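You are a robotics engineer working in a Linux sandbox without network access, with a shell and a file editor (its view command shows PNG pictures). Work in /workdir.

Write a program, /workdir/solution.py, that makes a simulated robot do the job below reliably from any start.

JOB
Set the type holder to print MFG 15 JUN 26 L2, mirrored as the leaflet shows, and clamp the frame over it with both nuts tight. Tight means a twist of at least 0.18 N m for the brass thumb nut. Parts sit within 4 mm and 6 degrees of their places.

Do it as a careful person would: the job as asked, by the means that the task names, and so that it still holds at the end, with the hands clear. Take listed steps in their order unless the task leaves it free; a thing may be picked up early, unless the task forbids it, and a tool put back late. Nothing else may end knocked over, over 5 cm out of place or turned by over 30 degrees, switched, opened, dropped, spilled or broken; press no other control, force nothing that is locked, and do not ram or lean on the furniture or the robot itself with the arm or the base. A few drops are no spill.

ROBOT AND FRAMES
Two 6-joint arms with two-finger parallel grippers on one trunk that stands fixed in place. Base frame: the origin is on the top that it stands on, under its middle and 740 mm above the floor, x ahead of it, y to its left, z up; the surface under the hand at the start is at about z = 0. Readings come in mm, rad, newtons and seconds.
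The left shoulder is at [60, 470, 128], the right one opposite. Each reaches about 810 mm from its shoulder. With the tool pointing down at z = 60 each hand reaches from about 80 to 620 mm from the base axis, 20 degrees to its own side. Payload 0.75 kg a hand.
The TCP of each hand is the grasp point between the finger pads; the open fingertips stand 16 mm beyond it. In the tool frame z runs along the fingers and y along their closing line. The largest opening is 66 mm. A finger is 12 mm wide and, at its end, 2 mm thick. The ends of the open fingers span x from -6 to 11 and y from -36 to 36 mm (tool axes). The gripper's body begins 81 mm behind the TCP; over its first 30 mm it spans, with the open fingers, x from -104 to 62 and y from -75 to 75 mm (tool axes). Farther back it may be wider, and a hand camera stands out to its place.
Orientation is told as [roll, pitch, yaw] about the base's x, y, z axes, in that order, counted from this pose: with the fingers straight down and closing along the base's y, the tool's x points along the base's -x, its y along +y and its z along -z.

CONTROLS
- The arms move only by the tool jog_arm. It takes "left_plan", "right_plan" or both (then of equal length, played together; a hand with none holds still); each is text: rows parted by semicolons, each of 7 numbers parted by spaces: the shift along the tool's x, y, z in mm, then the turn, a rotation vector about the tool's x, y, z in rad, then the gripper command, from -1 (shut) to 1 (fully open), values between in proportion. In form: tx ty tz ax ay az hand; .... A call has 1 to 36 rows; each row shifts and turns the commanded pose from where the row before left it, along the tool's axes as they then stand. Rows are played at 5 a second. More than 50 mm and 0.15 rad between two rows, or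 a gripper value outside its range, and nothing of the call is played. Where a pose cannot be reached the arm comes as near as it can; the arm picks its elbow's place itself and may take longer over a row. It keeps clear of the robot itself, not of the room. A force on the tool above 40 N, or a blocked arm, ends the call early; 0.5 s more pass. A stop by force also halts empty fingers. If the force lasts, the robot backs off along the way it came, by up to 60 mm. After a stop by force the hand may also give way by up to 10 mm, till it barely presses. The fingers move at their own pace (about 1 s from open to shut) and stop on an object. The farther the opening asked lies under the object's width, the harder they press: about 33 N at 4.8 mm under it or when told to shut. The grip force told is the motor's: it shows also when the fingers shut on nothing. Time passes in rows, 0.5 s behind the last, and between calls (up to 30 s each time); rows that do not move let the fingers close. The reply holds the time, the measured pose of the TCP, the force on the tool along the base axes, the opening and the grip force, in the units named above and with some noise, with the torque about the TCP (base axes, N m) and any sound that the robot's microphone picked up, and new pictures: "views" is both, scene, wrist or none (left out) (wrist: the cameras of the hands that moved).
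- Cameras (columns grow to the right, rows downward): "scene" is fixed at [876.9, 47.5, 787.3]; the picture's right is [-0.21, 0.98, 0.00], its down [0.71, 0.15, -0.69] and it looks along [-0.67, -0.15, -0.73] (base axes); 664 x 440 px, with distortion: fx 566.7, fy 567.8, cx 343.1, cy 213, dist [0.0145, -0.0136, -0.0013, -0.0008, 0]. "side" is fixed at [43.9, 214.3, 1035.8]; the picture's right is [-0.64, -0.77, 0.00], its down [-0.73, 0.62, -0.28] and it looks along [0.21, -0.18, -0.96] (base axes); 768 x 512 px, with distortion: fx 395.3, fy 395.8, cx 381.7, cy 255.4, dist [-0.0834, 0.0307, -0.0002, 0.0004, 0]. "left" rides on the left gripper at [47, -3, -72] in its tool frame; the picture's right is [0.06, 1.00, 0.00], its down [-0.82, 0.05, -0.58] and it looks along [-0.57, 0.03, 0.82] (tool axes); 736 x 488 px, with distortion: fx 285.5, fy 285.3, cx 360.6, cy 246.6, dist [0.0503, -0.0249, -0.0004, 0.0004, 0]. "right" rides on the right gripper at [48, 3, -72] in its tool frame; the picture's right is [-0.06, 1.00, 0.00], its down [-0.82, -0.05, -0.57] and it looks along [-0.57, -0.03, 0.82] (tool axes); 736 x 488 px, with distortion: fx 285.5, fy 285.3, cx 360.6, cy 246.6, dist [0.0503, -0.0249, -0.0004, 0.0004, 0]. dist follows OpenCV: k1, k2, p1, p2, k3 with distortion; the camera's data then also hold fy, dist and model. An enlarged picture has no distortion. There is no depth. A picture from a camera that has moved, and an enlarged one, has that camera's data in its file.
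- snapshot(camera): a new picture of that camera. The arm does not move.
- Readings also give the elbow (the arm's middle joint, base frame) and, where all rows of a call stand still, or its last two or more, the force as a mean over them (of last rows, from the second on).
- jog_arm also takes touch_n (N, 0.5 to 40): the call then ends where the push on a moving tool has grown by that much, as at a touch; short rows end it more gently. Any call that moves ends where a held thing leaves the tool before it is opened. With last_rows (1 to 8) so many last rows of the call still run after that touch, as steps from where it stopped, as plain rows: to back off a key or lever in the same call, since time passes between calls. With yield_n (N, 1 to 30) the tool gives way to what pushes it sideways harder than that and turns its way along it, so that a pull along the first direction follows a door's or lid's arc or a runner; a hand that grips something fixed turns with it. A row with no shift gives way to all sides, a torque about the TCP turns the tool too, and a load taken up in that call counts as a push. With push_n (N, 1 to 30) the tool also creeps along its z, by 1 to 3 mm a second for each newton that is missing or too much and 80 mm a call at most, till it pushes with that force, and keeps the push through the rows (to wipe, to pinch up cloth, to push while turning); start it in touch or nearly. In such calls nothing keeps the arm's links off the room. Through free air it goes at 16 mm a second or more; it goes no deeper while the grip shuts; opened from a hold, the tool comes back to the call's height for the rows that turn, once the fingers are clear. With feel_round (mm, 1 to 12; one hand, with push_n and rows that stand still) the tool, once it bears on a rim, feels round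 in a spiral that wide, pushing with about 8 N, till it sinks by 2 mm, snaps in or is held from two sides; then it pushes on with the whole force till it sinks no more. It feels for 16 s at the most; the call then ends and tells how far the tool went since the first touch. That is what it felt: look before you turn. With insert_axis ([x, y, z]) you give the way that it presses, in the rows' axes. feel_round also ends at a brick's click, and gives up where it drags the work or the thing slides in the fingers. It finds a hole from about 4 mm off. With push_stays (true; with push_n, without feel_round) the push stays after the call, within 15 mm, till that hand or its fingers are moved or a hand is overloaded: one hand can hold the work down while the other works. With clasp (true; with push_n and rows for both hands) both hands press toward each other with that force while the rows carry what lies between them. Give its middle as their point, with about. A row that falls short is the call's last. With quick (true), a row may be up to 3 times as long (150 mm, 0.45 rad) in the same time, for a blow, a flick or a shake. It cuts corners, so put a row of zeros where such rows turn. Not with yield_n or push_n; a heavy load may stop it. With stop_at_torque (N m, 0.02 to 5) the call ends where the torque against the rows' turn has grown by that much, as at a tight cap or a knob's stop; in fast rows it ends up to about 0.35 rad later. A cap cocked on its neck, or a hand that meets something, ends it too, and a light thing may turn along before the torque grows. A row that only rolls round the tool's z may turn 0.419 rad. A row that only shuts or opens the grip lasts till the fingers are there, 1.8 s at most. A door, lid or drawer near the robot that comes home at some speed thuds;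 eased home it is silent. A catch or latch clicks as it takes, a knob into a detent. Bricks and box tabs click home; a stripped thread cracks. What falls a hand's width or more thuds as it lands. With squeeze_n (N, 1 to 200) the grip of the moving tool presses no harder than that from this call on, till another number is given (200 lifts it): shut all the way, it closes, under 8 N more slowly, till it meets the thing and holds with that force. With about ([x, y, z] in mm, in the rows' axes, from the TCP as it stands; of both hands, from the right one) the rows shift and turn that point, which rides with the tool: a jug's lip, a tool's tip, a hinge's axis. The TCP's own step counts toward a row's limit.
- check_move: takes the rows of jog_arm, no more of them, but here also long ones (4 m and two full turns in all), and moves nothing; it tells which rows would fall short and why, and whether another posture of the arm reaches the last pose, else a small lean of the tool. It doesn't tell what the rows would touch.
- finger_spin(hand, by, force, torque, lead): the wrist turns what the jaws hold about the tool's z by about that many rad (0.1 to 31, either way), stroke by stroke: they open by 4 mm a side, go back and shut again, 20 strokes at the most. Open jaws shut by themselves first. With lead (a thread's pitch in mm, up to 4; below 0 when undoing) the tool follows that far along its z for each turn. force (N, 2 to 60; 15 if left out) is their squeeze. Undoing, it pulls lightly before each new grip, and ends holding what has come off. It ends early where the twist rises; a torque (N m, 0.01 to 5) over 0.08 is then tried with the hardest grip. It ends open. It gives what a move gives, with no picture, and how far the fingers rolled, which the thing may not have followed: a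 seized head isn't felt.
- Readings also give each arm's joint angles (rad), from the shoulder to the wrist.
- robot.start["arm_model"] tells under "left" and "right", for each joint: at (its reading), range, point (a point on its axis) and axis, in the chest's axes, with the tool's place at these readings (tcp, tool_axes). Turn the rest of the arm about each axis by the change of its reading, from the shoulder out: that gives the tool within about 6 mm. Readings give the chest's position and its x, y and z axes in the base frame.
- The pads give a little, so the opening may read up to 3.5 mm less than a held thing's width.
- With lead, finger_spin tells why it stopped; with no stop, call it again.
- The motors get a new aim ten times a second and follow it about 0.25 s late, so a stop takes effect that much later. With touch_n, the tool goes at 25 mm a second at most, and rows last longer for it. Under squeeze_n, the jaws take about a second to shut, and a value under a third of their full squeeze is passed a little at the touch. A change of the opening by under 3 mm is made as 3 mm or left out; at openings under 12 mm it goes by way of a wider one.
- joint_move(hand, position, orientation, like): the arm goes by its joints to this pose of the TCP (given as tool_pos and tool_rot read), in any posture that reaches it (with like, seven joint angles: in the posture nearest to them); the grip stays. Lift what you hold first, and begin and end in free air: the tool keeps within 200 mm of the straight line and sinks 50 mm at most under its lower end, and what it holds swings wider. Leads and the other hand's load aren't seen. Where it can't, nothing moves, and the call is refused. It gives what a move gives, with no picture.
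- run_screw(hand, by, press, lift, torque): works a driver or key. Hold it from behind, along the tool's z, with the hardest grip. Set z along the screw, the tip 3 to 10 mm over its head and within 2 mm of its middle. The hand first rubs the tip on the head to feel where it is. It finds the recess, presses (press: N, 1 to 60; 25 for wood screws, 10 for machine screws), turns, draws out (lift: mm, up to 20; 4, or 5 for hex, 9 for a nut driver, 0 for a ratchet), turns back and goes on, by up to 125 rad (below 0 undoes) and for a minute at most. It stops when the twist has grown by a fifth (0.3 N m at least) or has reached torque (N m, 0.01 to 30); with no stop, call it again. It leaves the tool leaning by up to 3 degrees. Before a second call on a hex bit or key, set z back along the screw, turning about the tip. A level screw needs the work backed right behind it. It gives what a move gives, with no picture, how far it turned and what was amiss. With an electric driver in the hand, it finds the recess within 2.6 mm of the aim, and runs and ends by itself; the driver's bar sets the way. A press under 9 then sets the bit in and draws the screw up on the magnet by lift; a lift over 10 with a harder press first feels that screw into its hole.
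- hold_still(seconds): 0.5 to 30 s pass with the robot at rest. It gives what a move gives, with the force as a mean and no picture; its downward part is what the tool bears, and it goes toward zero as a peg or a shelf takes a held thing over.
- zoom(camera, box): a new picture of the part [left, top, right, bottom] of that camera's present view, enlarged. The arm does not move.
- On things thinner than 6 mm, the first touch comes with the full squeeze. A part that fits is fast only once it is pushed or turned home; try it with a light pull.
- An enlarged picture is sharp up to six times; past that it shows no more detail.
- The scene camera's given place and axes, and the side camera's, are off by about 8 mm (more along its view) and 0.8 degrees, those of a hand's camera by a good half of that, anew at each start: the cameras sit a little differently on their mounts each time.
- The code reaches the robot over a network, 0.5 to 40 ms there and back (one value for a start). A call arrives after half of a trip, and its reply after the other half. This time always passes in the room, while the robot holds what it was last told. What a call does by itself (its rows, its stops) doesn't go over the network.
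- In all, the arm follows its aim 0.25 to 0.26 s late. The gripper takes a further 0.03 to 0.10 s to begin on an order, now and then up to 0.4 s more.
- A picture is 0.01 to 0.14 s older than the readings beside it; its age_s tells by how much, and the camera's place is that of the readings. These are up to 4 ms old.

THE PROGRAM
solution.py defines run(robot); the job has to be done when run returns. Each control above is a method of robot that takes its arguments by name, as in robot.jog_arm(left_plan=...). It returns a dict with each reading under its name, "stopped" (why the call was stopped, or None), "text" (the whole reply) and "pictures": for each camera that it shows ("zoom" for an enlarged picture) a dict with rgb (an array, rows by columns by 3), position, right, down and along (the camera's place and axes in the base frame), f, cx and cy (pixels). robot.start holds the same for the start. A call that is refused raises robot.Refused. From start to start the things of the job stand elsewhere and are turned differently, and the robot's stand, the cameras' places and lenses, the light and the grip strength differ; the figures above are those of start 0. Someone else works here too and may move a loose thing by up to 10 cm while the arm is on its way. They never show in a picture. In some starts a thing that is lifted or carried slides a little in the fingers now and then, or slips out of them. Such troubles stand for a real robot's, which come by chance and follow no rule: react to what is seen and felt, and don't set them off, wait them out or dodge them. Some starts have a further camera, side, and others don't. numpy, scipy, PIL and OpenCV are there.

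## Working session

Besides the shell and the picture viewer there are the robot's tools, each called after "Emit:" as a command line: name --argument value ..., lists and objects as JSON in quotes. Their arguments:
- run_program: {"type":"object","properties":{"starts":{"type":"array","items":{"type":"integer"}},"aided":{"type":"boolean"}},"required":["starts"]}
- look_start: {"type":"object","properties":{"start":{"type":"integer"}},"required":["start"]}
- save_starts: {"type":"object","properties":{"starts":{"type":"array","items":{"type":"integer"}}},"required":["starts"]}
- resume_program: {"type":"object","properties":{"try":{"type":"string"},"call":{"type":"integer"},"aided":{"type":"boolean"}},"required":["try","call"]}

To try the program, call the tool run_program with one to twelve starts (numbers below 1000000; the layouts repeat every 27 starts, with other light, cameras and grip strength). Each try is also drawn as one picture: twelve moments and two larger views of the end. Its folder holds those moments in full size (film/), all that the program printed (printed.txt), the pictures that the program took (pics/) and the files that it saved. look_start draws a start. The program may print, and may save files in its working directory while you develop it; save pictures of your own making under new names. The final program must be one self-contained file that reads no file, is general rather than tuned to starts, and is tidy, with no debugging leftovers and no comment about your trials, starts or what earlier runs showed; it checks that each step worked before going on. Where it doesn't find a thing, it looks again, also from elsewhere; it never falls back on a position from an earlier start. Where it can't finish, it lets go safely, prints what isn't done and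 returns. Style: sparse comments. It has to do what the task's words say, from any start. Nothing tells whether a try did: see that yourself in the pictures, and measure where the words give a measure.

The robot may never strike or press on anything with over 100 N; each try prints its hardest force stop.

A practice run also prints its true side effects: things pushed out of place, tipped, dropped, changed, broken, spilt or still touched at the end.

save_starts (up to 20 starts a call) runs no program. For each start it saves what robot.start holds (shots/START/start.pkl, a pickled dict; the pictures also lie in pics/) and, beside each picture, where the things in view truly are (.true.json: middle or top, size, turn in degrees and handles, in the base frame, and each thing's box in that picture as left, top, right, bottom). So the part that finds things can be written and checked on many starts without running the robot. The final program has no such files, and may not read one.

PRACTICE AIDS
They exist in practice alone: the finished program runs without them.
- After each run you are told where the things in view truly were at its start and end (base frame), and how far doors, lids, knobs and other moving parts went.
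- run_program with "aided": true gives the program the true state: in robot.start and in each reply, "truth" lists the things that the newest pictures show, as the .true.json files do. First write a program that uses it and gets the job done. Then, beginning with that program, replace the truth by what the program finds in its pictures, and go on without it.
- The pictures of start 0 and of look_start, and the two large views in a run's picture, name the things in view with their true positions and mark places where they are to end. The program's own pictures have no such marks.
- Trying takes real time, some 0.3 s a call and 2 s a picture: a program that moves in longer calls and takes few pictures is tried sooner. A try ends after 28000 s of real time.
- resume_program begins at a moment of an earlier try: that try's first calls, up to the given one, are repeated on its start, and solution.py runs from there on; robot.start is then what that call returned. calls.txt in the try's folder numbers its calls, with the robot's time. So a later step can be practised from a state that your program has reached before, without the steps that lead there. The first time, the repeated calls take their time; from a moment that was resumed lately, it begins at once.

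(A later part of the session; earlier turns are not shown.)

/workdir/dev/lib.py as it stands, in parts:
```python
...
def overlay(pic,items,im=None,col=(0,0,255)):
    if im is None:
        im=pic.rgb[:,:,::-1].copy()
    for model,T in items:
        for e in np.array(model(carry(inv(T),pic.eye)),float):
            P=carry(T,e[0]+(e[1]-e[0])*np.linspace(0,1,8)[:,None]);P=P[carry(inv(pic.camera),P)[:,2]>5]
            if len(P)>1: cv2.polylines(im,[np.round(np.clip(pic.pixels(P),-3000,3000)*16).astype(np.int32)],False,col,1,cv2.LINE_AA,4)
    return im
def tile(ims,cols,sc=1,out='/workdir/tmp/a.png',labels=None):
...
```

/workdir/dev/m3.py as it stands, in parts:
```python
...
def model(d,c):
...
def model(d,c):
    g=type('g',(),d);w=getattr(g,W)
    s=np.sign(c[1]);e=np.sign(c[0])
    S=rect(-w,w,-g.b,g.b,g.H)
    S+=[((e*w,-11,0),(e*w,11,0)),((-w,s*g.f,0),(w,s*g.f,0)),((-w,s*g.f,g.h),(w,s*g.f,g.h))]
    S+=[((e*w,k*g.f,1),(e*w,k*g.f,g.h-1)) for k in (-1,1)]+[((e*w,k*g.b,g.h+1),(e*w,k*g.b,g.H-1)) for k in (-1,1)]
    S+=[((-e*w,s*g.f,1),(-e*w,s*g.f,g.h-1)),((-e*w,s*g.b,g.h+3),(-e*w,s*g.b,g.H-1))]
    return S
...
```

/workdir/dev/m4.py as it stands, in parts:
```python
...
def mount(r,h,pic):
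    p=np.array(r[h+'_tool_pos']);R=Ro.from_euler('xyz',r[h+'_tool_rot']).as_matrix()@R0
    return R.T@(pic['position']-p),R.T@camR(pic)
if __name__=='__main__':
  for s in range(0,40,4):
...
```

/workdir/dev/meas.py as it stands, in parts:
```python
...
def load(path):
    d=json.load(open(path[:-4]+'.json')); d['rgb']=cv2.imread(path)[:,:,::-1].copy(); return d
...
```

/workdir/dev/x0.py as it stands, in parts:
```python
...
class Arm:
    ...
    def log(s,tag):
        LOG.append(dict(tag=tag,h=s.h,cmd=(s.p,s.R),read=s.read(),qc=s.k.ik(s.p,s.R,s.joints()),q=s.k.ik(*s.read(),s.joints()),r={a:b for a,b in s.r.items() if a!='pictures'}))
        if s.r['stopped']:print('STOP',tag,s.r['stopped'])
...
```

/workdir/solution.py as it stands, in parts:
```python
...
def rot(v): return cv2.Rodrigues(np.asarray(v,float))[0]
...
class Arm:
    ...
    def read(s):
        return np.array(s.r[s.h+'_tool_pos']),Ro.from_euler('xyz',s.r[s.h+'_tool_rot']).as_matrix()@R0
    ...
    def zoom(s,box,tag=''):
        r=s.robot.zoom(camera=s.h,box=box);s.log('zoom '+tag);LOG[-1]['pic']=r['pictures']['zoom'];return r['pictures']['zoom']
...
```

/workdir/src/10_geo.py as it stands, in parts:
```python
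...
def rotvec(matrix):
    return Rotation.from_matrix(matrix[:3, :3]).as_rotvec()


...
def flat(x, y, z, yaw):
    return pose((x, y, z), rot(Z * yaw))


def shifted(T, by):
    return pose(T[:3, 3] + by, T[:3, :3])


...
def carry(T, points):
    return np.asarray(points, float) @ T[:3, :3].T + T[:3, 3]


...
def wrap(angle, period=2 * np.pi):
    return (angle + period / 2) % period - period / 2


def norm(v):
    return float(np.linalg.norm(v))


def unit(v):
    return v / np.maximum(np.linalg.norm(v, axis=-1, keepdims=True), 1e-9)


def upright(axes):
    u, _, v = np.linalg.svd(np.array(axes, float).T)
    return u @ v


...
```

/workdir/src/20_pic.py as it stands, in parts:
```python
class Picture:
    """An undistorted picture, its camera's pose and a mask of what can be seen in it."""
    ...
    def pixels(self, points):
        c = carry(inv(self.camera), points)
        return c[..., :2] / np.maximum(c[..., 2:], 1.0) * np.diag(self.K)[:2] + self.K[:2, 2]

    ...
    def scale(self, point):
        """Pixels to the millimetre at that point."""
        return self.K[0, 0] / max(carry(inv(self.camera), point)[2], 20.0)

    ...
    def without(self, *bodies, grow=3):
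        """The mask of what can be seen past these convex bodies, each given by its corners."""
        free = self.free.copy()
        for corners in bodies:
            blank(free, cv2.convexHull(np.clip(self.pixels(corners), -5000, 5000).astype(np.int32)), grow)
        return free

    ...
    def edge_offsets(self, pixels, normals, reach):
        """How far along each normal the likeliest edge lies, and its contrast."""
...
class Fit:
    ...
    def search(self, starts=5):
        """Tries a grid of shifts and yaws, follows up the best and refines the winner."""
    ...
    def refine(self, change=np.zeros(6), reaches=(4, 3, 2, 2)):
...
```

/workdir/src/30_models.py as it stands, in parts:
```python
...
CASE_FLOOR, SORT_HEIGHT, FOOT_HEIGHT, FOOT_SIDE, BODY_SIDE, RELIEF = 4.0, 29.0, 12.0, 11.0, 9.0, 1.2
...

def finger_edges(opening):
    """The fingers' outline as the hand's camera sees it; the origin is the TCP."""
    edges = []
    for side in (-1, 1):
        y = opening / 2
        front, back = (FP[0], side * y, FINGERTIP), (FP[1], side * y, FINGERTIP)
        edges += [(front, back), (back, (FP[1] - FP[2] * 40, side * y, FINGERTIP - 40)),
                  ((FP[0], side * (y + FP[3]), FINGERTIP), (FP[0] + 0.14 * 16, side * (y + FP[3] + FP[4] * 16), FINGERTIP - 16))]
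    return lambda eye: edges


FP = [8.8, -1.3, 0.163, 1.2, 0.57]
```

```bash
cd /workdir; python3 - <<'E'
s=open('src/30_models.py').read()
i=s.index('def finger_edges')
s=s[:i]+'''def finger_edges(opening):
    """The fingers' outline as the hand's camera sees it; the origin is the TCP."""
    edges = []
    for side in (-1, 1):
        front, back, root, shoulder, heel = finger_corners(opening, side)[:5]
        edges += [(front, back), (back, root), (shoulder, heel)]
    return lambda eye: edges


def finger_corners(opening, side):
    corners = np.array([(8.8, 0, 16), (-1.3, 0, 16), (-7.8, 0, -24), (8.8, 1.2, 16), (11, 10.3, 0), (14.5, 25, -24),
                        (17, 42, -34), (17, 70, -34), (-13, 0, -58), (-13, 70, -58)])
    return (corners + (0, opening / 2, 0)) * (1, side, 1)
'''
open('src/30_models.py','w').write(s)
E
cat > src/40_arm.py <<'E'


class Trouble(Exception):
    """A step did not work."""


class OutOfReach(Trouble):
    pass


def pointing(place, yaw, tilt=0.0):
    """A tool pose with the fingers down; a positive tilt leans the hand to its camera's side."""
    return pose(place, rot(Z * yaw) @ FINGERS_DOWN @ rot(-Y * tilt))


def between(a, b, share, turn):
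    return pose(a[:3, 3] + (b[:3, 3] - a[:3, 3]) * share, rot(turn * share) @ a[:3, :3])


class Chain:
    """An arm's kinematics."""

    JOINTS = [0, 1, 3, 4, 5, 6]

    def __init__(self, model, chest):
        self.zero = np.array(model["at"])[self.JOINTS]
        self.low, self.high = np.array(model["range"])[self.JOINTS].T
        self.points = carry(chest, np.array(model["point"])[self.JOINTS])
        self.axes = unit(np.array(model["axis"])[self.JOINTS]) @ chest[:3, :3].T
        self.tool = chest @ pose(model["tcp"], upright(model["tool_axes"]))
        self.shoulder = self.points[1]

    def links(self, joints):
        T, out = np.eye(4), []
        for point, axis, angle in zip(self.points, self.axes, joints - self.zero):
            turn = rot(axis * angle)
            T = T @ pose(point - turn @ point, turn)
            out.append(T)
        return np.array(out)

    def forward(self, joints):
        return self.links(joints)[-1] @ self.tool

    def solve(self, T, joints):
        for _ in range(40):
            links = self.links(joints)
            now = links[-1] @ self.tool
            axes = np.einsum("kij,kj->ki", links[:, :3, :3], self.axes)
            points = np.einsum("kij,kj->ki", links[:, :3, :3], self.points) + links[:, :3, 3]
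            J = np.hstack([np.cross(axes, now[:3, 3] - points) / 300, axes]).T
            miss = np.r_[(T[:3, 3] - now[:3, 3]) / 300, rotvec(T[:3, :3] @ now[:3, :3].T)]
            if abs(miss).max() < 2e-5:
                return joints
            step = np.linalg.solve(J.T @ J + 1e-6 * np.eye(6), J.T @ miss)
            joints = joints + step * min(1, 0.35 / abs(step).max())
        return None

    def guess(self, T):
        """Joint angles from which solve finds the usual posture for this pose."""
        out = T[:3, 3] - 200 * T[:3, 2] - self.shoulder
        home = self.tool[:3, 3] - self.shoulder
        swing = wrap(np.arctan2(out[1], out[0]) - np.arctan2(home[1], home[0])) * np.sign(self.axes[0, 2])
        joints = np.array([self.zero[0] + swing, 0.3, 1.4, 0, 1.4, 0])
        now = self.forward(joints)
        joints[5] = wrap(np.arctan2(T[:3, 0] @ now[:3, 1], T[:3, 0] @ now[:3, 0]) * self.roll_sense())
        return joints

    def roll_sense(self):
        return np.sign(self.axes[5] @ self.tool[:3, 2])

    def room(self, joints):
        """How far the nearest joint is from its end."""
        if joints is None:
            return -1.0
        return min((joints - self.low - [0, 0, 0.1, 0, 0, 0]).min(), (self.high - joints).min())


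class Arm:
    """One arm, moved in true poses: it makes up for its joints' friction and its readings' error."""

    FRICTION = np.array([3.5, 10, 3, 3, 1.5, 1.5]) * 1e-3

    def __init__(self, robot, side):
        start = robot.start
        self.robot, self.side = robot, side
        self.chain = Chain(start["arm_model"][side], pose(start["chest position"], upright(start["chest axes"])))
        self.offset, self.lean = np.zeros(3), np.eye(3)
        self.told_mount = inv(self.chain.tool) @ Picture(start["pictures"][side]).told
        self.mount = self.told_mount
        self.note(start)
        self.opening = self.width
        self.restart()

    def note(self, reply):
        turn = Rotation.from_euler("xyz", reply[self.side + "_tool_rot"]).as_matrix() @ FINGERS_DOWN
        self.reply, self.reading = reply, pose(reply[self.side + "_tool_pos"], turn)
        self.joints = np.array(reply[self.side + "_joint angles"])[Chain.JOINTS]
        self.width = reply[self.side + "_grip_width"]
        self.force = np.array(reply[self.side + "_force"])

    @property
    def pose(self):
        return pose(self.reading[:3, 3] + self.offset, self.lean @ self.reading[:3, :3])

    def as_read(self, T):
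        return pose(T[:3, 3] - self.offset, self.lean.T @ T[:3, :3])

    def correct(self, error):
        """Takes it that the hand truly is at error @ pose."""
        true = error @ self.pose
        self.offset, self.lean = true[:3, 3] - self.reading[:3, 3], true[:3, :3] @ self.reading[:3, :3].T

    def room(self, T):
        T = self.as_read(T)
        return self.chain.room(self.chain.solve(T, self.chain.guess(T)))

    def reaches(self, *poses):
        return all(self.room(T) > 0.04 for T in poses)

    def present(self):
        joints = self.chain.solve(self.reading, self.joints)
        return self.joints if joints is None else joints

    def restart(self):
        """For when the robot has put the command back to where the arm stands."""
        self.goal = self.present()
        self.sag, self.play = np.zeros(6), np.zeros(6)

    def rebase(self):
        """For when the hand is free: what it trails its goal by is taken as sag."""
        now = self.present()
        self.sag, self.goal = self.sag + self.goal - now, now

    def path(self, stops, step):
        joints, out = self.goal, []
        for stop in stops:
            a, b = self.chain.forward(joints), self.as_read(stop)
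            turn = rotvec(b[:3, :3] @ a[:3, :3].T)
            for turn in (turn, turn - 2 * np.pi * unit(turn))[:1 + (norm(turn) > 1)]:
                rows = int(max(norm(b[:3, 3] - a[:3, 3]) / step, norm(turn) / min(step / 150, 0.12))) + 1
                shares = np.arange(1, rows + 1) / rows
                if rows > 3:
                    shares = np.r_[shares[0] / 3, shares[:-1], 1 - shares[0] / 3, 1]
                leg = [joints]
                for share in shares:
                    leg.append(self.chain.solve(between(a, b, share, turn), leg[-1]))
                    if self.chain.room(leg[-1]) < min(0.0, self.chain.room(joints)):
                        break
                else:
                    break
            else:
                raise OutOfReach(f"the {self.side} hand can't reach {np.round(stop[:3, 3])}")
            out, joints = out + leg[1:], leg[-1]
        return out

    def move(self, *stops, step=30.0, rest=1, opening=None, **options):
        """Goes on from the last goal through these poses. Tells whether it ran to the end."""
        if opening is not None:
            self.opening = opening
        path = self.path(stops, step)
        path += [path[-1] if path else self.goal] * rest
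        for first in range(0, len(path), 36):
            rows, before = [], self.chain.forward(self.goal + self.sag + self.play)
            for joints in path[first:first + 36]:
                driven = abs(joints - self.goal) > 3e-4
                self.play = np.where(driven, np.sign(joints - self.goal) * self.FRICTION, self.play)
                self.goal = joints
                after = self.chain.forward(joints + self.sag + self.play)
                change, before = inv(before) @ after, after
                rows.append(" ".join(f"{v:.5f}" for v in (*change[:3, 3], *rotvec(change), self.opening / 33 - 1)))
            self.note(self.robot.jog_arm(**{self.side + "_plan": ";".join(rows)}, views="none", **options))
            if self.reply["stopped"] or "short by" in self.reply["text"]:
                self.restart()
                return False
        return True

    def settle(self, T, within=1.0, tries=5, step=30.0):
        """Moves through free air to T and corrects till it is there."""
        for _ in range(tries):
            self.rebase()
            if not self.move(T, step=step):
                return False
            miss = inv(T) @ self.pose
            if norm(miss[:3, 3]) < within and norm(rotvec(miss)) < 0.012 * max(within, 0.7):
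                return True
        return False

    def grip(self, opening, **options):
        self.move(opening=opening, rest=2, **options)
        return self.width

    def look(self, point=None, span=0.0):
        """A picture from the hand's camera; with a point, an enlarged one of span mm around it."""
        if point is None:
            data = self.robot.snapshot(camera=self.side)["pictures"][self.side]
        else:
            wide = Picture(self.robot.start["pictures"][self.side], self.pose @ self.mount)
            size = np.array([wide.w, wide.h]) * np.clip(span * wide.scale(point) / wide.h, 1 / 6, 1)
            corner = np.clip(wide.pixels(point) - size / 2, 0, (wide.w, wide.h) - size)
            data = self.robot.zoom(camera=self.side, box=[int(v) for v in (*corner, *(corner + size))])
            data = data["pictures"]["zoom"]
        picture = Picture(data)
        self.reading = picture.told @ inv(self.told_mount)
        picture.camera = self.pose @ self.mount
        picture.whole = picture.free
        picture.free = picture.without(*(carry(self.pose, finger_corners(self.width, side)) for side in (-1, 1)),
                                       grow=int(picture.K[0, 0] / 90))
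        return picture

    def calibrate(self, picture):
        """Finds the camera's true place on the hand from the fingers in its picture."""
        picture.camera = self.told_mount
        fits = [Fit(picture, finger_edges(self.width), pose(Z * z), [5, 4, 3, 0.01, 0.01, 0.01]).search(3)
                for z in (-5, 0, 5)]
        best = max(fits, key=lambda fit: fit.score)
        best = Fit(picture, best.model, pose(best.pose[:3, 3]), [5, 5, 5, 0.01, 0.01, 0.01]).refine()
        if best.score > 0.7:
            self.mount = inv(best.pose) @ self.told_mount
        return best.score
E
cat > dev/build.py <<'E'
import glob,sys
s=''.join(open(f).read() for f in sorted(glob.glob('/workdir/src/*.py')))
for f in sys.argv[1:]: s+='\n\n'+open(f).read()
open('/workdir/solution.py','w').write(s)
E
cat > dev/e1.py <<'E'
import pickle
np.set_printoptions(precision=1,suppress=True,linewidth=200)
def run(robot):
    L,R=Arm(robot,'left'),Arm(robot,'right');out=[]
    for a in (L,R): print(a.side,'cal %.2f'%a.calibrate(Picture(robot.start['pictures'][a.side])),a.mount[:3,3])
    def snap(a,tag):
        d=robot.snapshot(camera=a.side)['pictures'][a.side]
        out.append(dict(tag=tag,side=a.side,pic=d,told_mount=a.told_mount,mount=a.mount,width=a.width))
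    def go(a,T):
        a.rebase();ok=a.move(T);print(a.side[0],ok,a.pose[:3,3]-T[:3,3],end=' ')
    go(L,pointing((260,330,260),0))
    go(R,pointing((230,-50,220),0));snap(R,'holder')
    go(R,pointing((160,-260,300),0));snap(R,'near')
    go(R,pointing((320,-300,300),0));snap(R,'far')
    go(L,pointing((180,260,260),0));snap(L,'case')
    go(L,pointing((260,200,220),-1.57));snap(L,'case2')
    out.append(dict(tag='scene',pic=robot.snapshot(camera='scene')['pictures']['scene']))
    pickle.dump(out,open('pics.pkl','wb'))
E
python3 dev/build.py dev/e1.py; python3 - <<'E'
exec(open('/workdir/dev/lib.py').read())
class Rb: pass
r=Rb();r.start=pickle.load(open('/workdir/shots/16/start.pkl','rb'))
for side in ('left','right'):
    a=Arm(r,side);t=time.time();print(a.calibrate(Picture(r.start['pictures'][side])),a.mount[:3,3],a.told_mount[:3,3],time.time()-t)
    t=time.time();print([round(a.room(pointing((290,y,50),-1.57 if side=='left' else 1.57,tl)),2) for tl in (0,0.3) for y in (-150,-100,-50,0,100,300)],time.time()-t)
    print(len(a.path([pointing((260,200,220),-1.57)],30)))
E
```

```text
1.0 [ 50.98  -1.31 -76.25] [ 47.16  -3.42 -71.76] 0.16372251510620117
[-1.0, -1.0, np.float64(0.34), np.float64(0.55), np.float64(0.84), np.float64(0.85), -1.0, np.float64(0.38), np.float64(0.57), np.float64(0.72), np.float64(0.96), np.float64(0.73)] 0.026843786239624023
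16
0.9259259259259259 [ 49.25   3.82 -62.23] [ 47.94   3.22 -71.77] 0.14924407005310059
[np.float64(0.96), np.float64(0.84), np.float64(0.71), np.float64(0.55), -1.0, -1.0, np.float64(1.06), np.float64(0.96), np.float64(0.85), np.float64(0.72), np.float64(0.38), -1.0] 0.026628971099853516Traceback (most recent call last):
  File "<stdin>", line 7, in <module>
  File "/workdir/src/40_arm.py", line 152, in path
    raise OutOfReach(f"the {self.side} hand can't reach {np.round(stop[:3, 3])}")
OutOfReach: the right hand can't reach [260. 200. 220.]
```

Emit:
run_program --starts '[1,7,11,16]'

```text
start 1: the program crashed; ended at 1 s after 1 calls; force stops 0; side effects: none; picture: runs/009_start1/film.png
truly, at the start (base frame, mm): mfg type middle [209.0, 279.0, 19.0], turned -73.0 degrees; figure one type middle [119.0, 191.0, 19.0], turned -73.0 degrees; figure five type middle [190.0, 152.0, 19.0], turned -73.0 degrees; june type middle [138.0, 318.0, 19.0], turned -73.0 degrees; figure two type middle [85.0, 301.0, 19.0], turned -73.0 degrees; figure six type middle [243.0, 168.0, 19.0], turned -73.0 degrees; letter l type middle [155.0, 263.0, 19.0], turned -73.0 degrees; figure two type middle [226.0, 224.0, 19.0], turned -73.0 degrees; clamp frame middle [256.0, -345.0, 17.0], turned -90.0 degrees; brass thumb nut middle [144.0, -135.0, 6.0], turned 90.0 degrees; brass thumb nut middle [34.0, -262.0, 6.0], turned -89.0 degrees; leaflet middle [454.0, 56.0, 133.0], turned -85.0 degrees; figure three type middle [192.0, 334.0, 19.0], turned -73.0 degrees; july type middle [172.0, 207.0, 19.0], turned -73.0 degrees; type case middle [164.0, 235.0, 6.0], turned -73.0 degrees; figure seven type middle [102.0, 246.0, 19.0], turned -73.0 degrees
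truly, at the end (base frame, mm): mfg type middle [209.0, 279.0, 19.0], turned -73.0 degrees; figure one type middle [119.0, 191.0, 19.0], turned -73.0 degrees; figure five type middle [190.0, 152.0, 19.0], turned -73.0 degrees; june type middle [138.0, 318.0, 19.0], turned -73.0 degrees; figure two type middle [85.0, 301.0, 19.0], turned -73.0 degrees; figure six type middle [243.0, 168.0, 19.0], turned -73.0 degrees; letter l type middle [155.0, 263.0, 19.0], turned -73.0 degrees; figure two type middle [226.0, 224.0, 19.0], turned -73.0 degrees; clamp frame middle [256.0, -345.0, 17.0], turned -90.0 degrees; brass thumb nut middle [144.0, -135.0, 6.0], turned 90.0 degrees; brass thumb nut middle [34.0, -262.0, 6.0], turned -89.0 degrees; leaflet middle [454.0, 56.0, 133.0], turned -85.0 degrees; figure three type middle [192.0, 334.0, 19.0], turned -73.0 degrees; july type middle [172.0, 207.0, 19.0], turned -73.0 degrees; type case middle [164.0, 235.0, 6.0], turned -73.0 degrees; figure seven type middle [102.0, 246.0, 19.0], turned -73.0 degrees
left cal 0.98 [ 47.7   1.2 -72.7]
right cal 0.92 [ 49.1   0.9 -75.2]
Traceback (most recent call last):
  File "solution.py", line 588, in run
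    go(L,pointing((260,330,260),0))
    ~~^^^^^^^^^^^^^^^^^^^^^^^^^^^^^
  File "solution.py", line 587, in go
    a.rebase();ok=a.move(T);print(a.side[0],ok,a.pose[:3,3]-T[:3,3],end=' ')
                  ~~~~~~^^^
  File "solution.py", line 527, in move
    self.note(self.robot.jog_arm(**{self.side + "_plan": ";".join(rows)}, views="none", **options))
              ~~~~~~~~~~~~~~~~~~^^^^^^^^^^^^^^^^^^^^^^^^^^^^^^^^^^^^^^^^^^^^^^^^^^^^^^^^^^^^^^^^^^
Refused: 1.00303 is not a number from -1 to 1

start 7: the program crashed; ended at 0 s after 1 calls; force stops 0; side effects: none; picture: runs/009_start7/film.png
truly, at the start (base frame, mm): mfg type middle [176.0, 286.0, 19.0], turned -57.0 degrees; figure one type middle [115.0, 176.0, 19.0], turned -57.0 degrees; figure five type middle [193.0, 158.0, 19.0], turned -57.0 degrees; june type middle [97.0, 303.0, 19.0], turned -57.0 degrees; figure two type middle [51.0, 273.0, 19.0], turned -57.0 degrees; figure six type middle [240.0, 189.0, 19.0], turned -57.0 degrees; letter l type middle [129.0, 255.0, 19.0], turned -57.0 degrees; figure two type middle [208.0, 238.0, 19.0], turned -57.0 degrees; clamp frame middle [262.0, -355.0, 17.0], turned -90.0 degrees; brass thumb nut middle [127.0, -199.0, 6.0], turned 169.0 degrees; brass thumb nut middle [38.0, -216.0, 6.0], turned 31.0 degrees; leaflet middle [513.0, -34.0, 133.0], turned -81.0 degrees; exp type middle [147.0, 127.0, 19.0], turned -57.0 degrees; july type middle [161.0, 207.0, 19.0], turned -57.0 degrees; figure three type middle [144.0, 334.0, 19.0], turned -57.0 degrees; type case middle [145.0, 231.0, 6.0], turned -57.0 degrees
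truly, at the end (base frame, mm): mfg type middle [176.0, 286.0, 19.0], turned -57.0 degrees; figure one type middle [115.0, 176.0, 19.0], turned -57.0 degrees; figure five type middle [193.0, 158.0, 19.0], turned -57.0 degrees; june type middle [97.0, 303.0, 19.0], turned -57.0 degrees; figure two type middle [51.0, 273.0, 19.0], turned -57.0 degrees; figure six type middle [240.0, 189.0, 19.0], turned -57.0 degrees; letter l type middle [129.0, 255.0, 19.0], turned -57.0 degrees; figure two type middle [208.0, 238.0, 19.0], turned -57.0 degrees; clamp frame middle [262.0, -355.0, 17.0], turned -90.0 degrees; brass thumb nut middle [127.0, -199.0, 6.0], turned 169.0 degrees; brass thumb nut middle [38.0, -216.0, 6.0], turned 31.0 degrees; leaflet middle [513.0, -34.0, 133.0], turned -81.0 degrees; exp type middle [147.0, 127.0, 19.0], turned -57.0 degrees; july type middle [161.0, 207.0, 19.0], turned -57.0 degrees; figure three type middle [144.0, 334.0, 19.0], turned -57.0 degrees; type case middle [145.0, 231.0, 6.0], turned -57.0 degrees
left cal 1.00 [ 48.5  -0.5 -74. ]
right cal 1.00 [ 49.5   0.9 -69.7]
Traceback (most recent call last):
  File "solution.py", line 588, in run
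    go(L,pointing((260,330,260),0))
    ~~^^^^^^^^^^^^^^^^^^^^^^^^^^^^^
  File "solution.py", line 587, in go
    a.rebase();ok=a.move(T);print(a.side[0],ok,a.pose[:3,3]-T[:3,3],end=' ')
                  ~~~~~~^^^
  File "solution.py", line 527, in move
    self.note(self.robot.jog_arm(**{self.side + "_plan": ";".join(rows)}, views="none", **options))
              ~~~~~~~~~~~~~~~~~~^^^^^^^^^^^^^^^^^^^^^^^^^^^^^^^^^^^^^^^^^^^^^^^^^^^^^^^^^^^^^^^^^^
Refused: 1.00303 is not a number from -1 to 1

start 11: the program ran to its end; ended at 18 s after 12 calls; force stops 0; side effects: none; picture: runs/009_start11/film.png
truly, at the start (base frame, mm): mfg type middle [259.0, 252.0, 19.0], turned -111.0 degrees; figure one type middle [134.0, 238.0, 19.0], turned -111.0 degrees; figure five type middle [165.0, 164.0, 19.0], turned -111.0 degrees; june type middle [227.0, 327.0, 19.0], turned -111.0 degrees; figure two type middle [175.0, 347.0, 19.0], turned -111.0 degrees; figure six type middle [218.0, 144.0, 19.0], turned -111.0 degrees; letter l type middle [207.0, 272.0, 19.0], turned -111.0 degrees; figure two type middle [238.0, 198.0, 19.0], turned -111.0 degrees; clamp frame middle [263.0, -333.0, 17.0], turned -81.0 degrees; brass thumb nut middle [174.0, -79.0, 6.0], turned -83.0 degrees; brass thumb nut middle [298.0, -74.0, 6.0], turned -166.0 degrees; sealed box carton middle [550.0, -490.0, 65.0], turned -86.0 degrees; figure three type middle [280.0, 307.0, 19.0], turned -111.0 degrees; frame rest middle [263.0, -333.0, 7.0], turned -81.0 degrees; type case middle [196.0, 245.0, 6.0], turned -111.0 degrees; figure seven type middle [154.0, 292.0, 19.0], turned -111.0 degrees
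truly, at the end (base frame, mm): mfg type middle [259.0, 252.0, 19.0], turned -111.0 degrees; figure one type middle [134.0, 238.0, 19.0], turned -111.0 degrees; figure five type middle [165.0, 164.0, 19.0], turned -111.0 degrees; june type middle [227.0, 327.0, 19.0], turned -111.0 degrees; figure two type middle [175.0, 347.0, 19.0], turned -111.0 degrees; figure six type middle [218.0, 144.0, 19.0], turned -111.0 degrees; letter l type middle [207.0, 272.0, 19.0], turned -111.0 degrees; figure two type middle [238.0, 198.0, 19.0], turned -111.0 degrees; clamp frame middle [263.0, -333.0, 17.0], turned -81.0 degrees; brass thumb nut middle [174.0, -79.0, 6.0], turned -83.0 degrees; brass thumb nut middle [298.0, -74.0, 6.0], turned -166.0 degrees; july type middle [186.0, 218.0, 19.0], turned -111.0 degrees; figure three type middle [280.0, 307.0, 19.0], turned -111.0 degrees; type case middle [196.0, 245.0, 6.0], turned -111.0 degrees; figure seven type middle [154.0, 292.0, 19.0], turned -111.0 degrees; exp type middle [113.0, 184.0, 19.0], turned -111.0 degrees
left cal 1.00 [ 53.3  -2.8 -77. ]
right cal 0.95 [ 50.9   3.9 -81.7]
l True [-0.8 -0.2  1.5] r True [ 0.5 -1.1 -9.5] r True [-5.   0.8  6. ] r True [ 1.7 -3.8 -3.2] l True [ 0.4 -0.6 -4.4] l True [ 0.7  1.1 -1.5]

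start 16: the program ran to its end; ended at 15 s after 12 calls; force stops 0; side effects: none; picture: runs/009_start16/film.png
truly, at the start (base frame, mm): mfg type middle [349.0, 263.0, 19.0], turned -93.0 degrees; figure one type middle [234.0, 210.0, 19.0], turned -93.0 degrees; figure five type middle [287.0, 150.0, 19.0], turned -93.0 degrees; june type middle [295.0, 324.0, 19.0], turned -93.0 degrees; figure two type middle [239.0, 326.0, 19.0], turned -93.0 degrees; figure six type middle [343.0, 147.0, 19.0], turned -93.0 degrees; letter l type middle [293.0, 266.0, 19.0], turned -93.0 degrees; figure two type middle [346.0, 205.0, 19.0], turned -93.0 degrees; clamp frame middle [305.0, -340.0, 17.0], turned -63.0 degrees; brass thumb nut middle [373.0, 38.0, 6.0], turned -83.0 degrees; brass thumb nut middle [292.0, -59.0, 6.0], turned -83.0 degrees; exp type middle [232.0, 152.0, 19.0], turned -93.0 degrees; leaflet middle [529.0, -124.0, 133.0], turned -89.0 degrees; july type middle [290.0, 208.0, 19.0], turned -93.0 degrees; figure seven type middle [237.0, 268.0, 19.0], turned -93.0 degrees; type case middle [291.0, 237.0, 6.0], turned -93.0 degrees
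truly, at the end (base frame, mm): mfg type middle [349.0, 263.0, 19.0], turned -93.0 degrees; figure one type middle [234.0, 210.0, 19.0], turned -93.0 degrees; figure five type middle [287.0, 150.0, 19.0], turned -93.0 degrees; june type middle [295.0, 324.0, 19.0], turned -93.0 degrees; figure two type middle [239.0, 326.0, 19.0], turned -93.0 degrees; figure six type middle [343.0, 147.0, 19.0], turned -93.0 degrees; letter l type middle [293.0, 266.0, 19.0], turned -93.0 degrees; figure two type middle [346.0, 205.0, 19.0], turned -93.0 degrees; clamp frame middle [305.0, -340.0, 17.0], turned -63.0 degrees; brass thumb nut middle [373.0, 38.0, 6.0], turned -83.0 degrees; brass thumb nut middle [292.0, -59.0, 6.0], turned -83.0 degrees; july type middle [290.0, 208.0, 19.0], turned -93.0 degrees; exp type middle [232.0, 152.0, 19.0], turned -93.0 degrees; figure seven type middle [237.0, 268.0, 19.0], turned -93.0 degrees; type case middle [291.0, 237.0, 6.0], turned -93.0 degrees; figure three type middle [351.0, 321.0, 19.0], turned -93.0 degrees
left cal 1.00 [ 51.   -1.3 -76.2]
right cal 0.93 [ 49.3   3.8 -62.2]
l True [-1.2 -0.6  2.3] r True [ 1.3 -0.5 -1.4] r True [-2.3 -2.9  2.5] r True [ 2.9 -1.8 -6.3] l True [ 1.3  1.4 -4.8] l True [-1.7 -0.7 -1. ]
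```

```bash
cd /workdir; sed -i 's/self.opening = self.width$/self.opening = min(self.width, 66.0)/' src/40_arm.py; python3 - <<'E'
exec(open('dev/lib.py').read())
ims=[]
for s in (11,16):
    for e in pickle.load(open(f'runs/009_start{s}/pics.pkl','rb')):
        pic=Picture(e['pic']);im=pic.rgb[:,:,::-1].copy()
        if 'side' in e:
            pic.camera=e['mount'];fr=pic.without(*(finger_corners(e['width'],k) for k in (-1,1)))
            cs,_=cv2.findContours(fr,cv2.RETR_LIST,cv2.CHAIN_APPROX_NONE);cv2.drawContours(im,cs,-1,(0,0,255),1)
        ims.append(im)
tile(ims,3,0.72)
E
```

```text
(no output)
```

View /workdir/tmp/a.png

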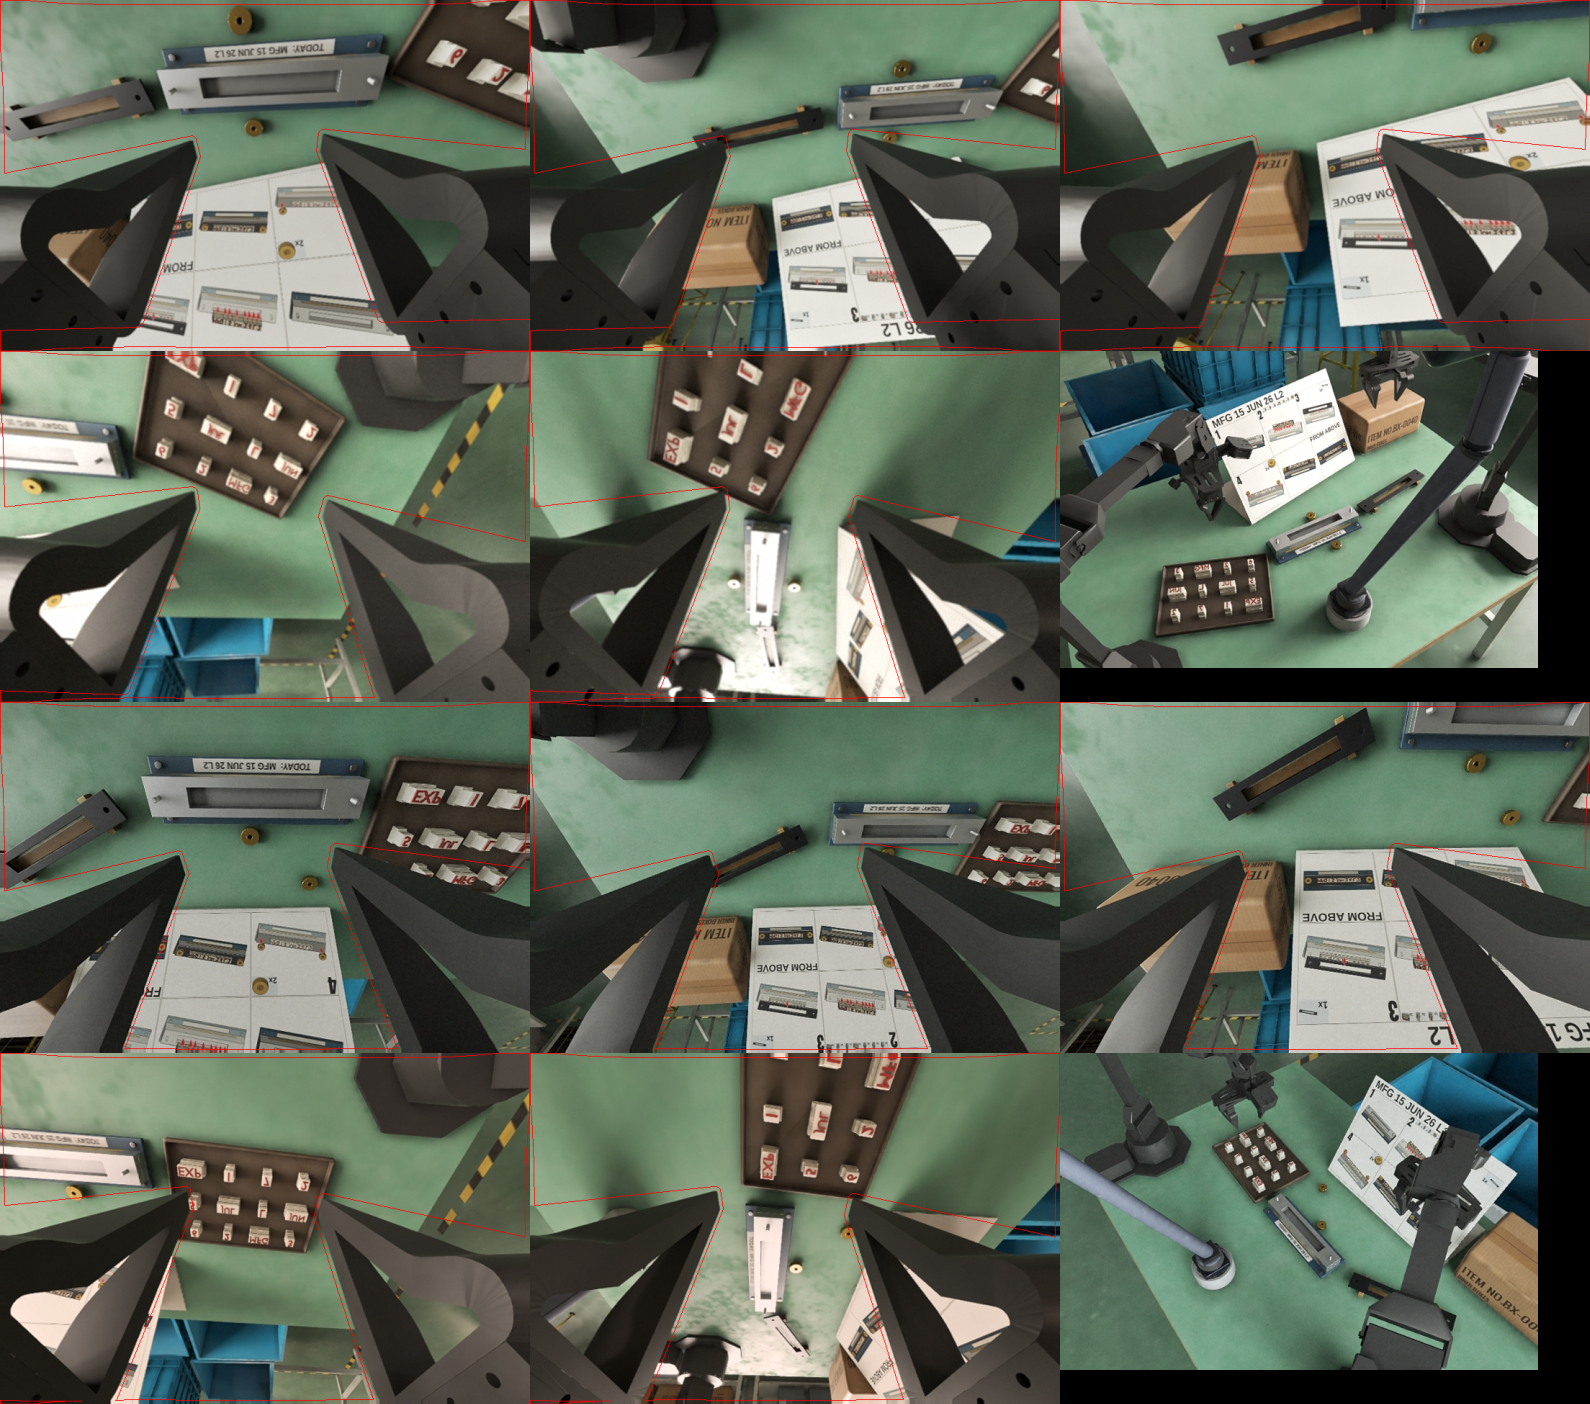

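```bash
cd /workdir; sed -i 's/(17, 42, -34), (17, 70, -34), (-13, 0, -58), (-13, 70, -58)/(16, 40, -34), (10, 70, -34), (-15, 0, -72), (-15, 70, -72)/' src/30_models.py
cat > dev/e2.py <<'E'
import pickle
np.set_printoptions(precision=1,suppress=True,linewidth=200)
def run(robot):
    L,R=Arm(robot,'left'),Arm(robot,'right');out=[]
    for a in (L,R): a.calibrate(Picture(robot.start['pictures'][a.side]))
    R.settle(pointing((280,-400,260),0.4),20)
    L.settle(pointing((280,-20,150),-0.5),5)
    H=flat(292,-45,36,-np.pi/2);pic=L.look()
    f=Fit(pic,holder_edges,H,[8,8,6,.05,.05,.05],pivot=carry(inv(H),L.pose[:3,3])).search();print(f.score,f.change)
    L.correct(H@inv(f.pose))
    L.grip(40)
    T=[t for t in robot.start['truth'] if t['name'].endswith('type')]
    sorts=[(t['name'],t['centre']) for t in T]
    if len(sorts)<12: sorts+=[('figure seven type',[126,220,19])]
    for turn in (0,np.pi/2):
      for n,c in sorts:
        yaw=np.radians(-81);S=flat(c[0],c[1],34,yaw)
        G=pointing(S[:3,3]+[0,0,38],yaw+turn);G=shifted(G,G[:3,0]*-8)
        if not L.reaches(G): print('no',n,turn);continue
        L.settle(G,3);pic=L.look(S[:3,3]-[0,0,8],62)
        out.append((n,S,pic.rgb,pic.K,pic.camera,pic.free))
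    pickle.dump(out,open('pics.pkl','wb'))
E
python3 dev/build.py dev/e2.py
```

```text
(no output)
```

Emit:
run_program --starts '[0]' --aided true

```text
start 0: the program ran to its end; ended at 74 s after 72 calls; force stops 0; side effects: none; picture: runs/010_start0/film.png
truly, at the start (base frame, mm): mfg type middle [237.0, 238.0, 19.0], turned -81.0 degrees; figure one type middle [135.0, 163.0, 19.0], turned -81.0 degrees; figure five type middle [200.0, 114.0, 19.0], turned -81.0 degrees; june type middle [173.0, 286.0, 19.0], turned -81.0 degrees; figure two type middle [117.0, 278.0, 19.0], turned -81.0 degrees; figure six type middle [255.0, 123.0, 19.0], turned -81.0 degrees; letter l type middle [182.0, 229.0, 19.0], turned -81.0 degrees; figure two type middle [246.0, 180.0, 19.0], turned -81.0 degrees; clamp frame middle [365.0, -340.0, 17.0], turned -101.0 degrees; brass thumb nut middle [166.0, -306.0, 6.0], turned 48.0 degrees; brass thumb nut middle [260.0, -358.0, 6.0], turned 91.0 degrees; leaflet middle [524.0, 52.0, 133.0], turned -105.0 degrees; july type middle [191.0, 172.0, 19.0], turned -81.0 degrees; type case middle [186.0, 200.0, 6.0], turned -81.0 degrees; exp type middle [144.0, 106.0, 19.0], turned -81.0 degrees; figure three type middle [228.0, 295.0, 19.0], turned -81.0 degrees
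truly, at the end (base frame, mm): mfg type middle [237.0, 238.0, 19.0], turned -81.0 degrees; figure one type middle [135.0, 163.0, 19.0], turned -81.0 degrees; figure five type middle [200.0, 114.0, 19.0], turned -81.0 degrees; june type middle [173.0, 286.0, 19.0], turned -81.0 degrees; figure two type middle [117.0, 278.0, 19.0], turned -81.0 degrees; figure six type middle [255.0, 123.0, 19.0], turned -81.0 degrees; letter l type middle [182.0, 229.0, 19.0], turned -81.0 degrees; figure two type middle [246.0, 180.0, 19.0], turned -81.0 degrees; clamp frame middle [365.0, -340.0, 17.0], turned -101.0 degrees; brass thumb nut middle [166.0, -306.0, 6.0], turned 48.0 degrees; brass thumb nut middle [260.0, -358.0, 6.0], turned 91.0 degrees; figure seven type middle [126.0, 220.0, 19.0], turned -81.0 degrees; type case middle [186.0, 200.0, 6.0], turned -81.0 degrees; july type middle [191.0, 172.0, 19.0], turned -81.0 degrees; exp type middle [144.0, 106.0, 19.0], turned -81.0 degrees; figure three type middle [228.0, 295.0, 19.0], turned -81.0 degrees
0.9578947368421052 [ 2.3 -2.4 -3.1  0.   0.  -0. ]
```

```bash
cd /workdir; python3 - <<'E'
exec(open('dev/lib.py').read())
O=pickle.load(open('runs/010_start0/pics.pkl','rb'))
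tile([o[2][:,130:610,::-1].copy() for o in O],8,0.42,labels=range(24))
E
```

```text
(no output)
```

View /workdir/tmp/a.png

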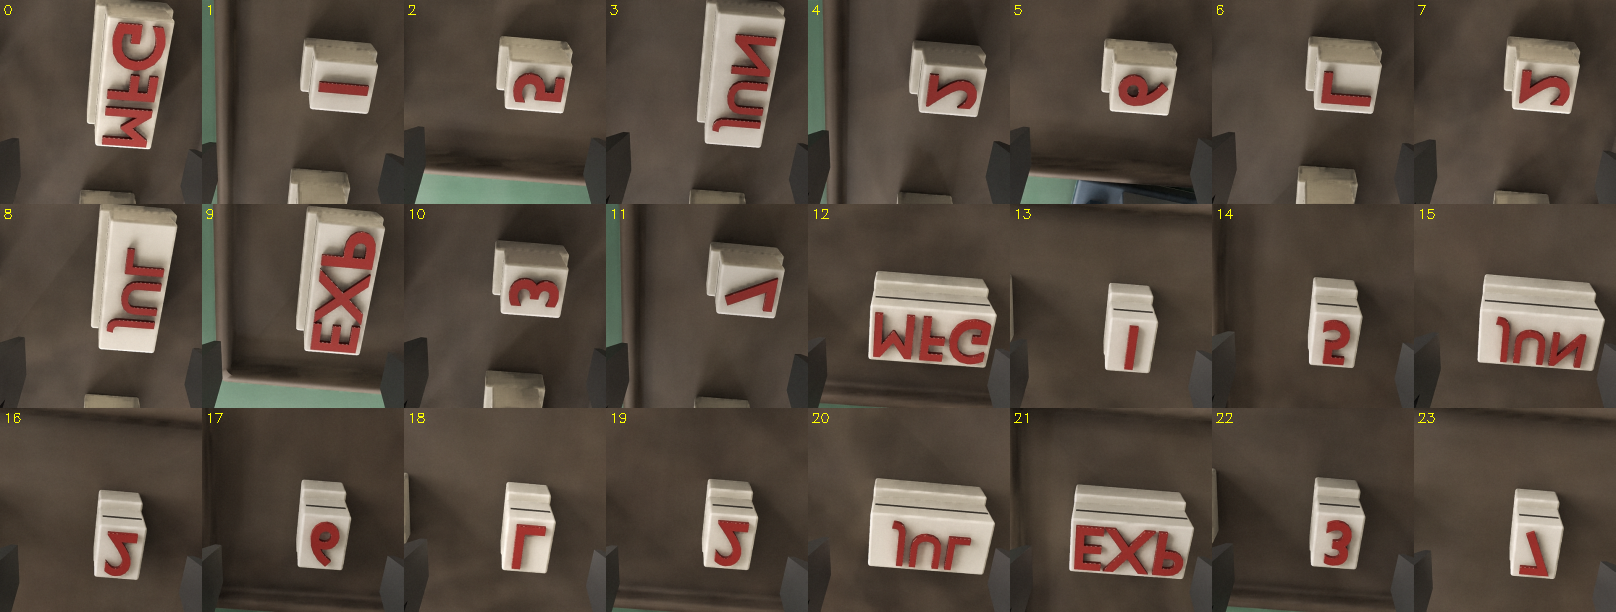

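```bash
cd /workdir; cat >> src/30_models.py <<'E'


def box_outline(eye, low, high, bevel):
    """The outline of a box with rounded edges."""
    edges = []
    for a, b, c in ((0, 1, 2), (1, 2, 0), (2, 0, 1)):
        for signs in ((-1, -1), (-1, 1), (1, -1), (1, 1)):
            corner = np.where(np.array(signs) > 0, high[[b, c]], low[[b, c]])
            sight = (eye[[b, c]] - corner) * signs
            if sight[0] * sight[1] < 0:
                ends = np.zeros((2, 3))
                ends[:, [b, c]] = corner + bevel * (unit(abs(sight[::-1])) - 1) * signs
                ends[:, a] = low[a] + bevel, high[a] - bevel
                edges.append(ends)
    return edges


def behind(eye, points, low, high):
    """Which points the box hides from the eye."""
    rays = points - eye
    rays = np.where(abs(rays) < 1e-9, 1e-9, rays)
    a, b = (low - eye) / rays, (high - eye) / rays
    return np.minimum(a, b).max(-1) < np.minimum(np.maximum(a, b).min(-1), 1)


def unhidden(eye, edges, boxes, pieces=5):
    edges = np.array(edges, float).reshape(-1, 2, 3)
    marks = edges[:, :1] + np.linspace(0, 1, pieces + 1)[:, None] * (edges[:, 1:] - edges[:, :1])
    parts = np.stack([marks[:, :-1], marks[:, 1:]], 2).reshape(-1, 2, 3)
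    for low, high in boxes:
        parts = parts[~behind(eye, parts, low + 0.4, high - 0.4).any(1)]
    return list(parts)


def sort_boxes(width):
    return [(np.array([-width / 2, -FOOT_SIDE, 0]), np.array([width / 2, FOOT_SIDE, FOOT_HEIGHT])),
            (np.array([-width / 2, -BODY_SIDE, FOOT_HEIGHT]), np.array([width / 2, BODY_SIDE, SHOULDER]))]


def sort_outline(eye, width):
    foot, body = sort_boxes(width)
    upper = [e for e in box_outline(eye, *body, BEVEL) if e[:, 2].max() > FOOT_HEIGHT + 1]
    return unhidden(eye, box_outline(eye, *foot, BEVEL), [body]) + unhidden(eye, upper, [foot])


SHOULDER, BEVEL = 28.8, 0.6
E
cat > dev/s1.py <<'E'
exec(open('dev/lib.py').read())
from scipy.optimize import minimize
O=pickle.load(open('runs/010_start0/pics.pkl','rb'))
def mk(o):
    K=o[3];p=Picture(dict(rgb=o[2],f=K[0,0],cx=K[0,2],cy=K[1,2],position=o[4][:3,3],right=o[4][:3,0],down=o[4][:3,1],along=o[4][:3,2]));p.free=o[5];return p
P=[mk(o) for o in O];W=[36 if o[0].split()[0] in('mfg','june','july','exp') else 14 for o in O]
BODY_SIDE=8.8
F=[Fit(p,(lambda e,w=w:sort_outline(e,w)),shifted(o[1],-30*Z),[3,3,3,.015,.015,.03],pivot=(0,0,25)).search() for p,o,w in zip(P,O,W)]
print([round(f.score,2) for f in F])
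def cost(x):
    global BODY_SIDE,SHOULDER,FOOT_HEIGHT,BEVEL
    BODY_SIDE,SHOULDER,FOOT_HEIGHT,BEVEL=x;c=0
    for f in F:
        f.refine(f.change,(4,3));pts,px,n=f.points(f.change,500);o,k=f.picture.edge_offsets(px,n,4);c+=np.minimum(abs(o[k>8]),2).mean()
    return c/len(F)
if __name__=='__main__':
    x=np.array([8.8,28.8,12,0.6]);r=minimize(cost,x,method='Nelder-Mead',options=dict(maxfev=70,initial_simplex=np.vstack([x,x+np.diag([.3,.8,.6,.3])])))
    print(r.x,r.fun,cost(r.x));print([round(f.score,2) for f in F]);print(np.array([np.r_[f.change[:3],np.degrees(f.change[3:])] for f in F])[::3])
    pickle.dump([f.pose for f in F],open('tmp/sp.pkl','wb'))
    tile([overlay(f.picture,[(f.model,f.pose)],col=(255,255,0))[:,130:610] for f in (F[0],F[2],F[12],F[14])],4,0.85)
E
time python3 dev/s1.py
```

```text
[0.93, 0.43, 0.92, 0.87, 0.45, 0.89, 0.92, 0.9, 0.94, 0.7, 0.9, 0.5, 0.94, 0.87, 0.92, 0.94, 0.67, 0.92, 0.46, 0.92, 0.55, 0.5, 0.92, 0.7]
[ 8.93 27.63 12.88  0.91] 0.182281291612451 0.18413632485564158
[0.93, 0.54, 0.92, 0.91, 0.45, 0.93, 0.92, 0.93, 0.95, 0.71, 0.91, 0.47, 0.94, 0.94, 0.95, 0.94, 0.94, 0.95, 0.54, 0.95, 0.55, 0.95, 0.95, 0.94]
[[-6.31  5.72  2.14  0.68  0.46 -0.98]
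 [-5.67  7.6  -0.88 -0.47  0.35 -0.98]
 [-6.39  7.17  1.6   0.73  0.7  -0.83]
 [-0.72  8.7  -0.67  0.59 -0.22 -0.92]
 [-6.69  6.02  2.16  1.22  0.03 -0.92]
 [-7.82  7.28  2.21  1.34 -0.05 -0.98]
 [-7.24  5.78  3.54  0.21  0.25 -0.95]
 [-6.2   9.17  0.87  1.9  -0.32 -0.89]]
real	0m8.468s
user	0m8.232s
sys	0m0.432s
```

View /workdir/tmp/a.png

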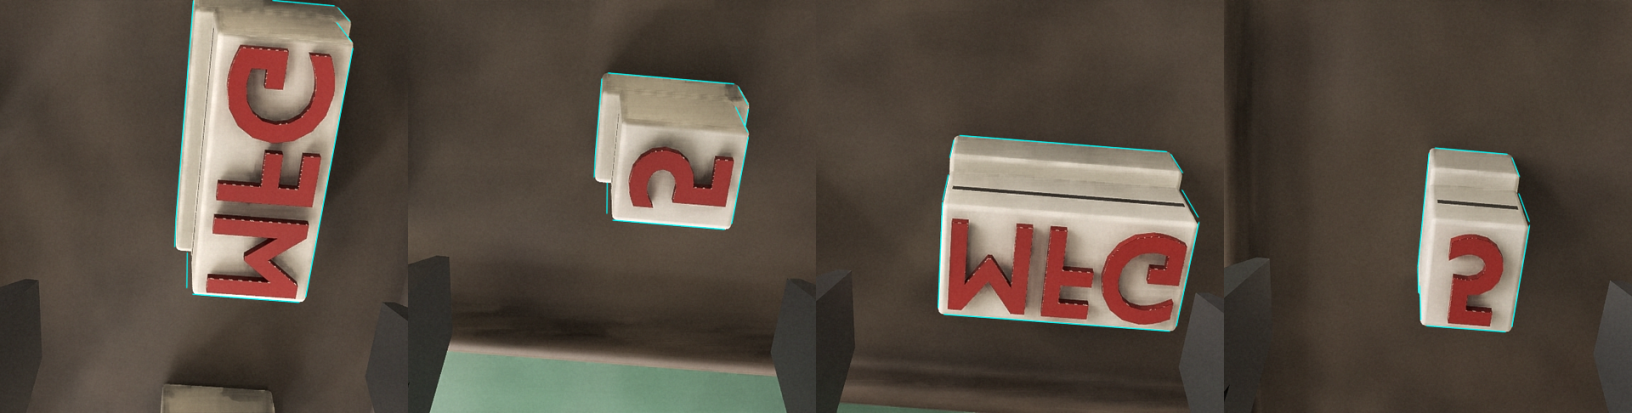

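```bash
cd /workdir; python3 - <<'E'
exec(open('dev/lib.py').read())
L=pickle.load(open('runs/008_start0/log.pkl','rb')); E=[e for e in L if 'pic' in e]
O=pickle.load(open('runs/010_start0/pics.pkl','rb'))
a=cv2.resize(E[48]['pic']['rgb'][20:140,0:130,::-1],None,fx=4,fy=4,interpolation=cv2.INTER_CUBIC)
b=cv2.resize(E[49]['pic']['rgb'][0:240,310:570,::-1],None,fx=2,fy=2,interpolation=cv2.INTER_CUBIC)
c=cv2.resize(O[14][2][165:405,250:510,::-1],None,fx=2,fy=2,interpolation=cv2.INTER_CUBIC)
tile([a,b,c],3,1)
E
```

```text
(no output)
```

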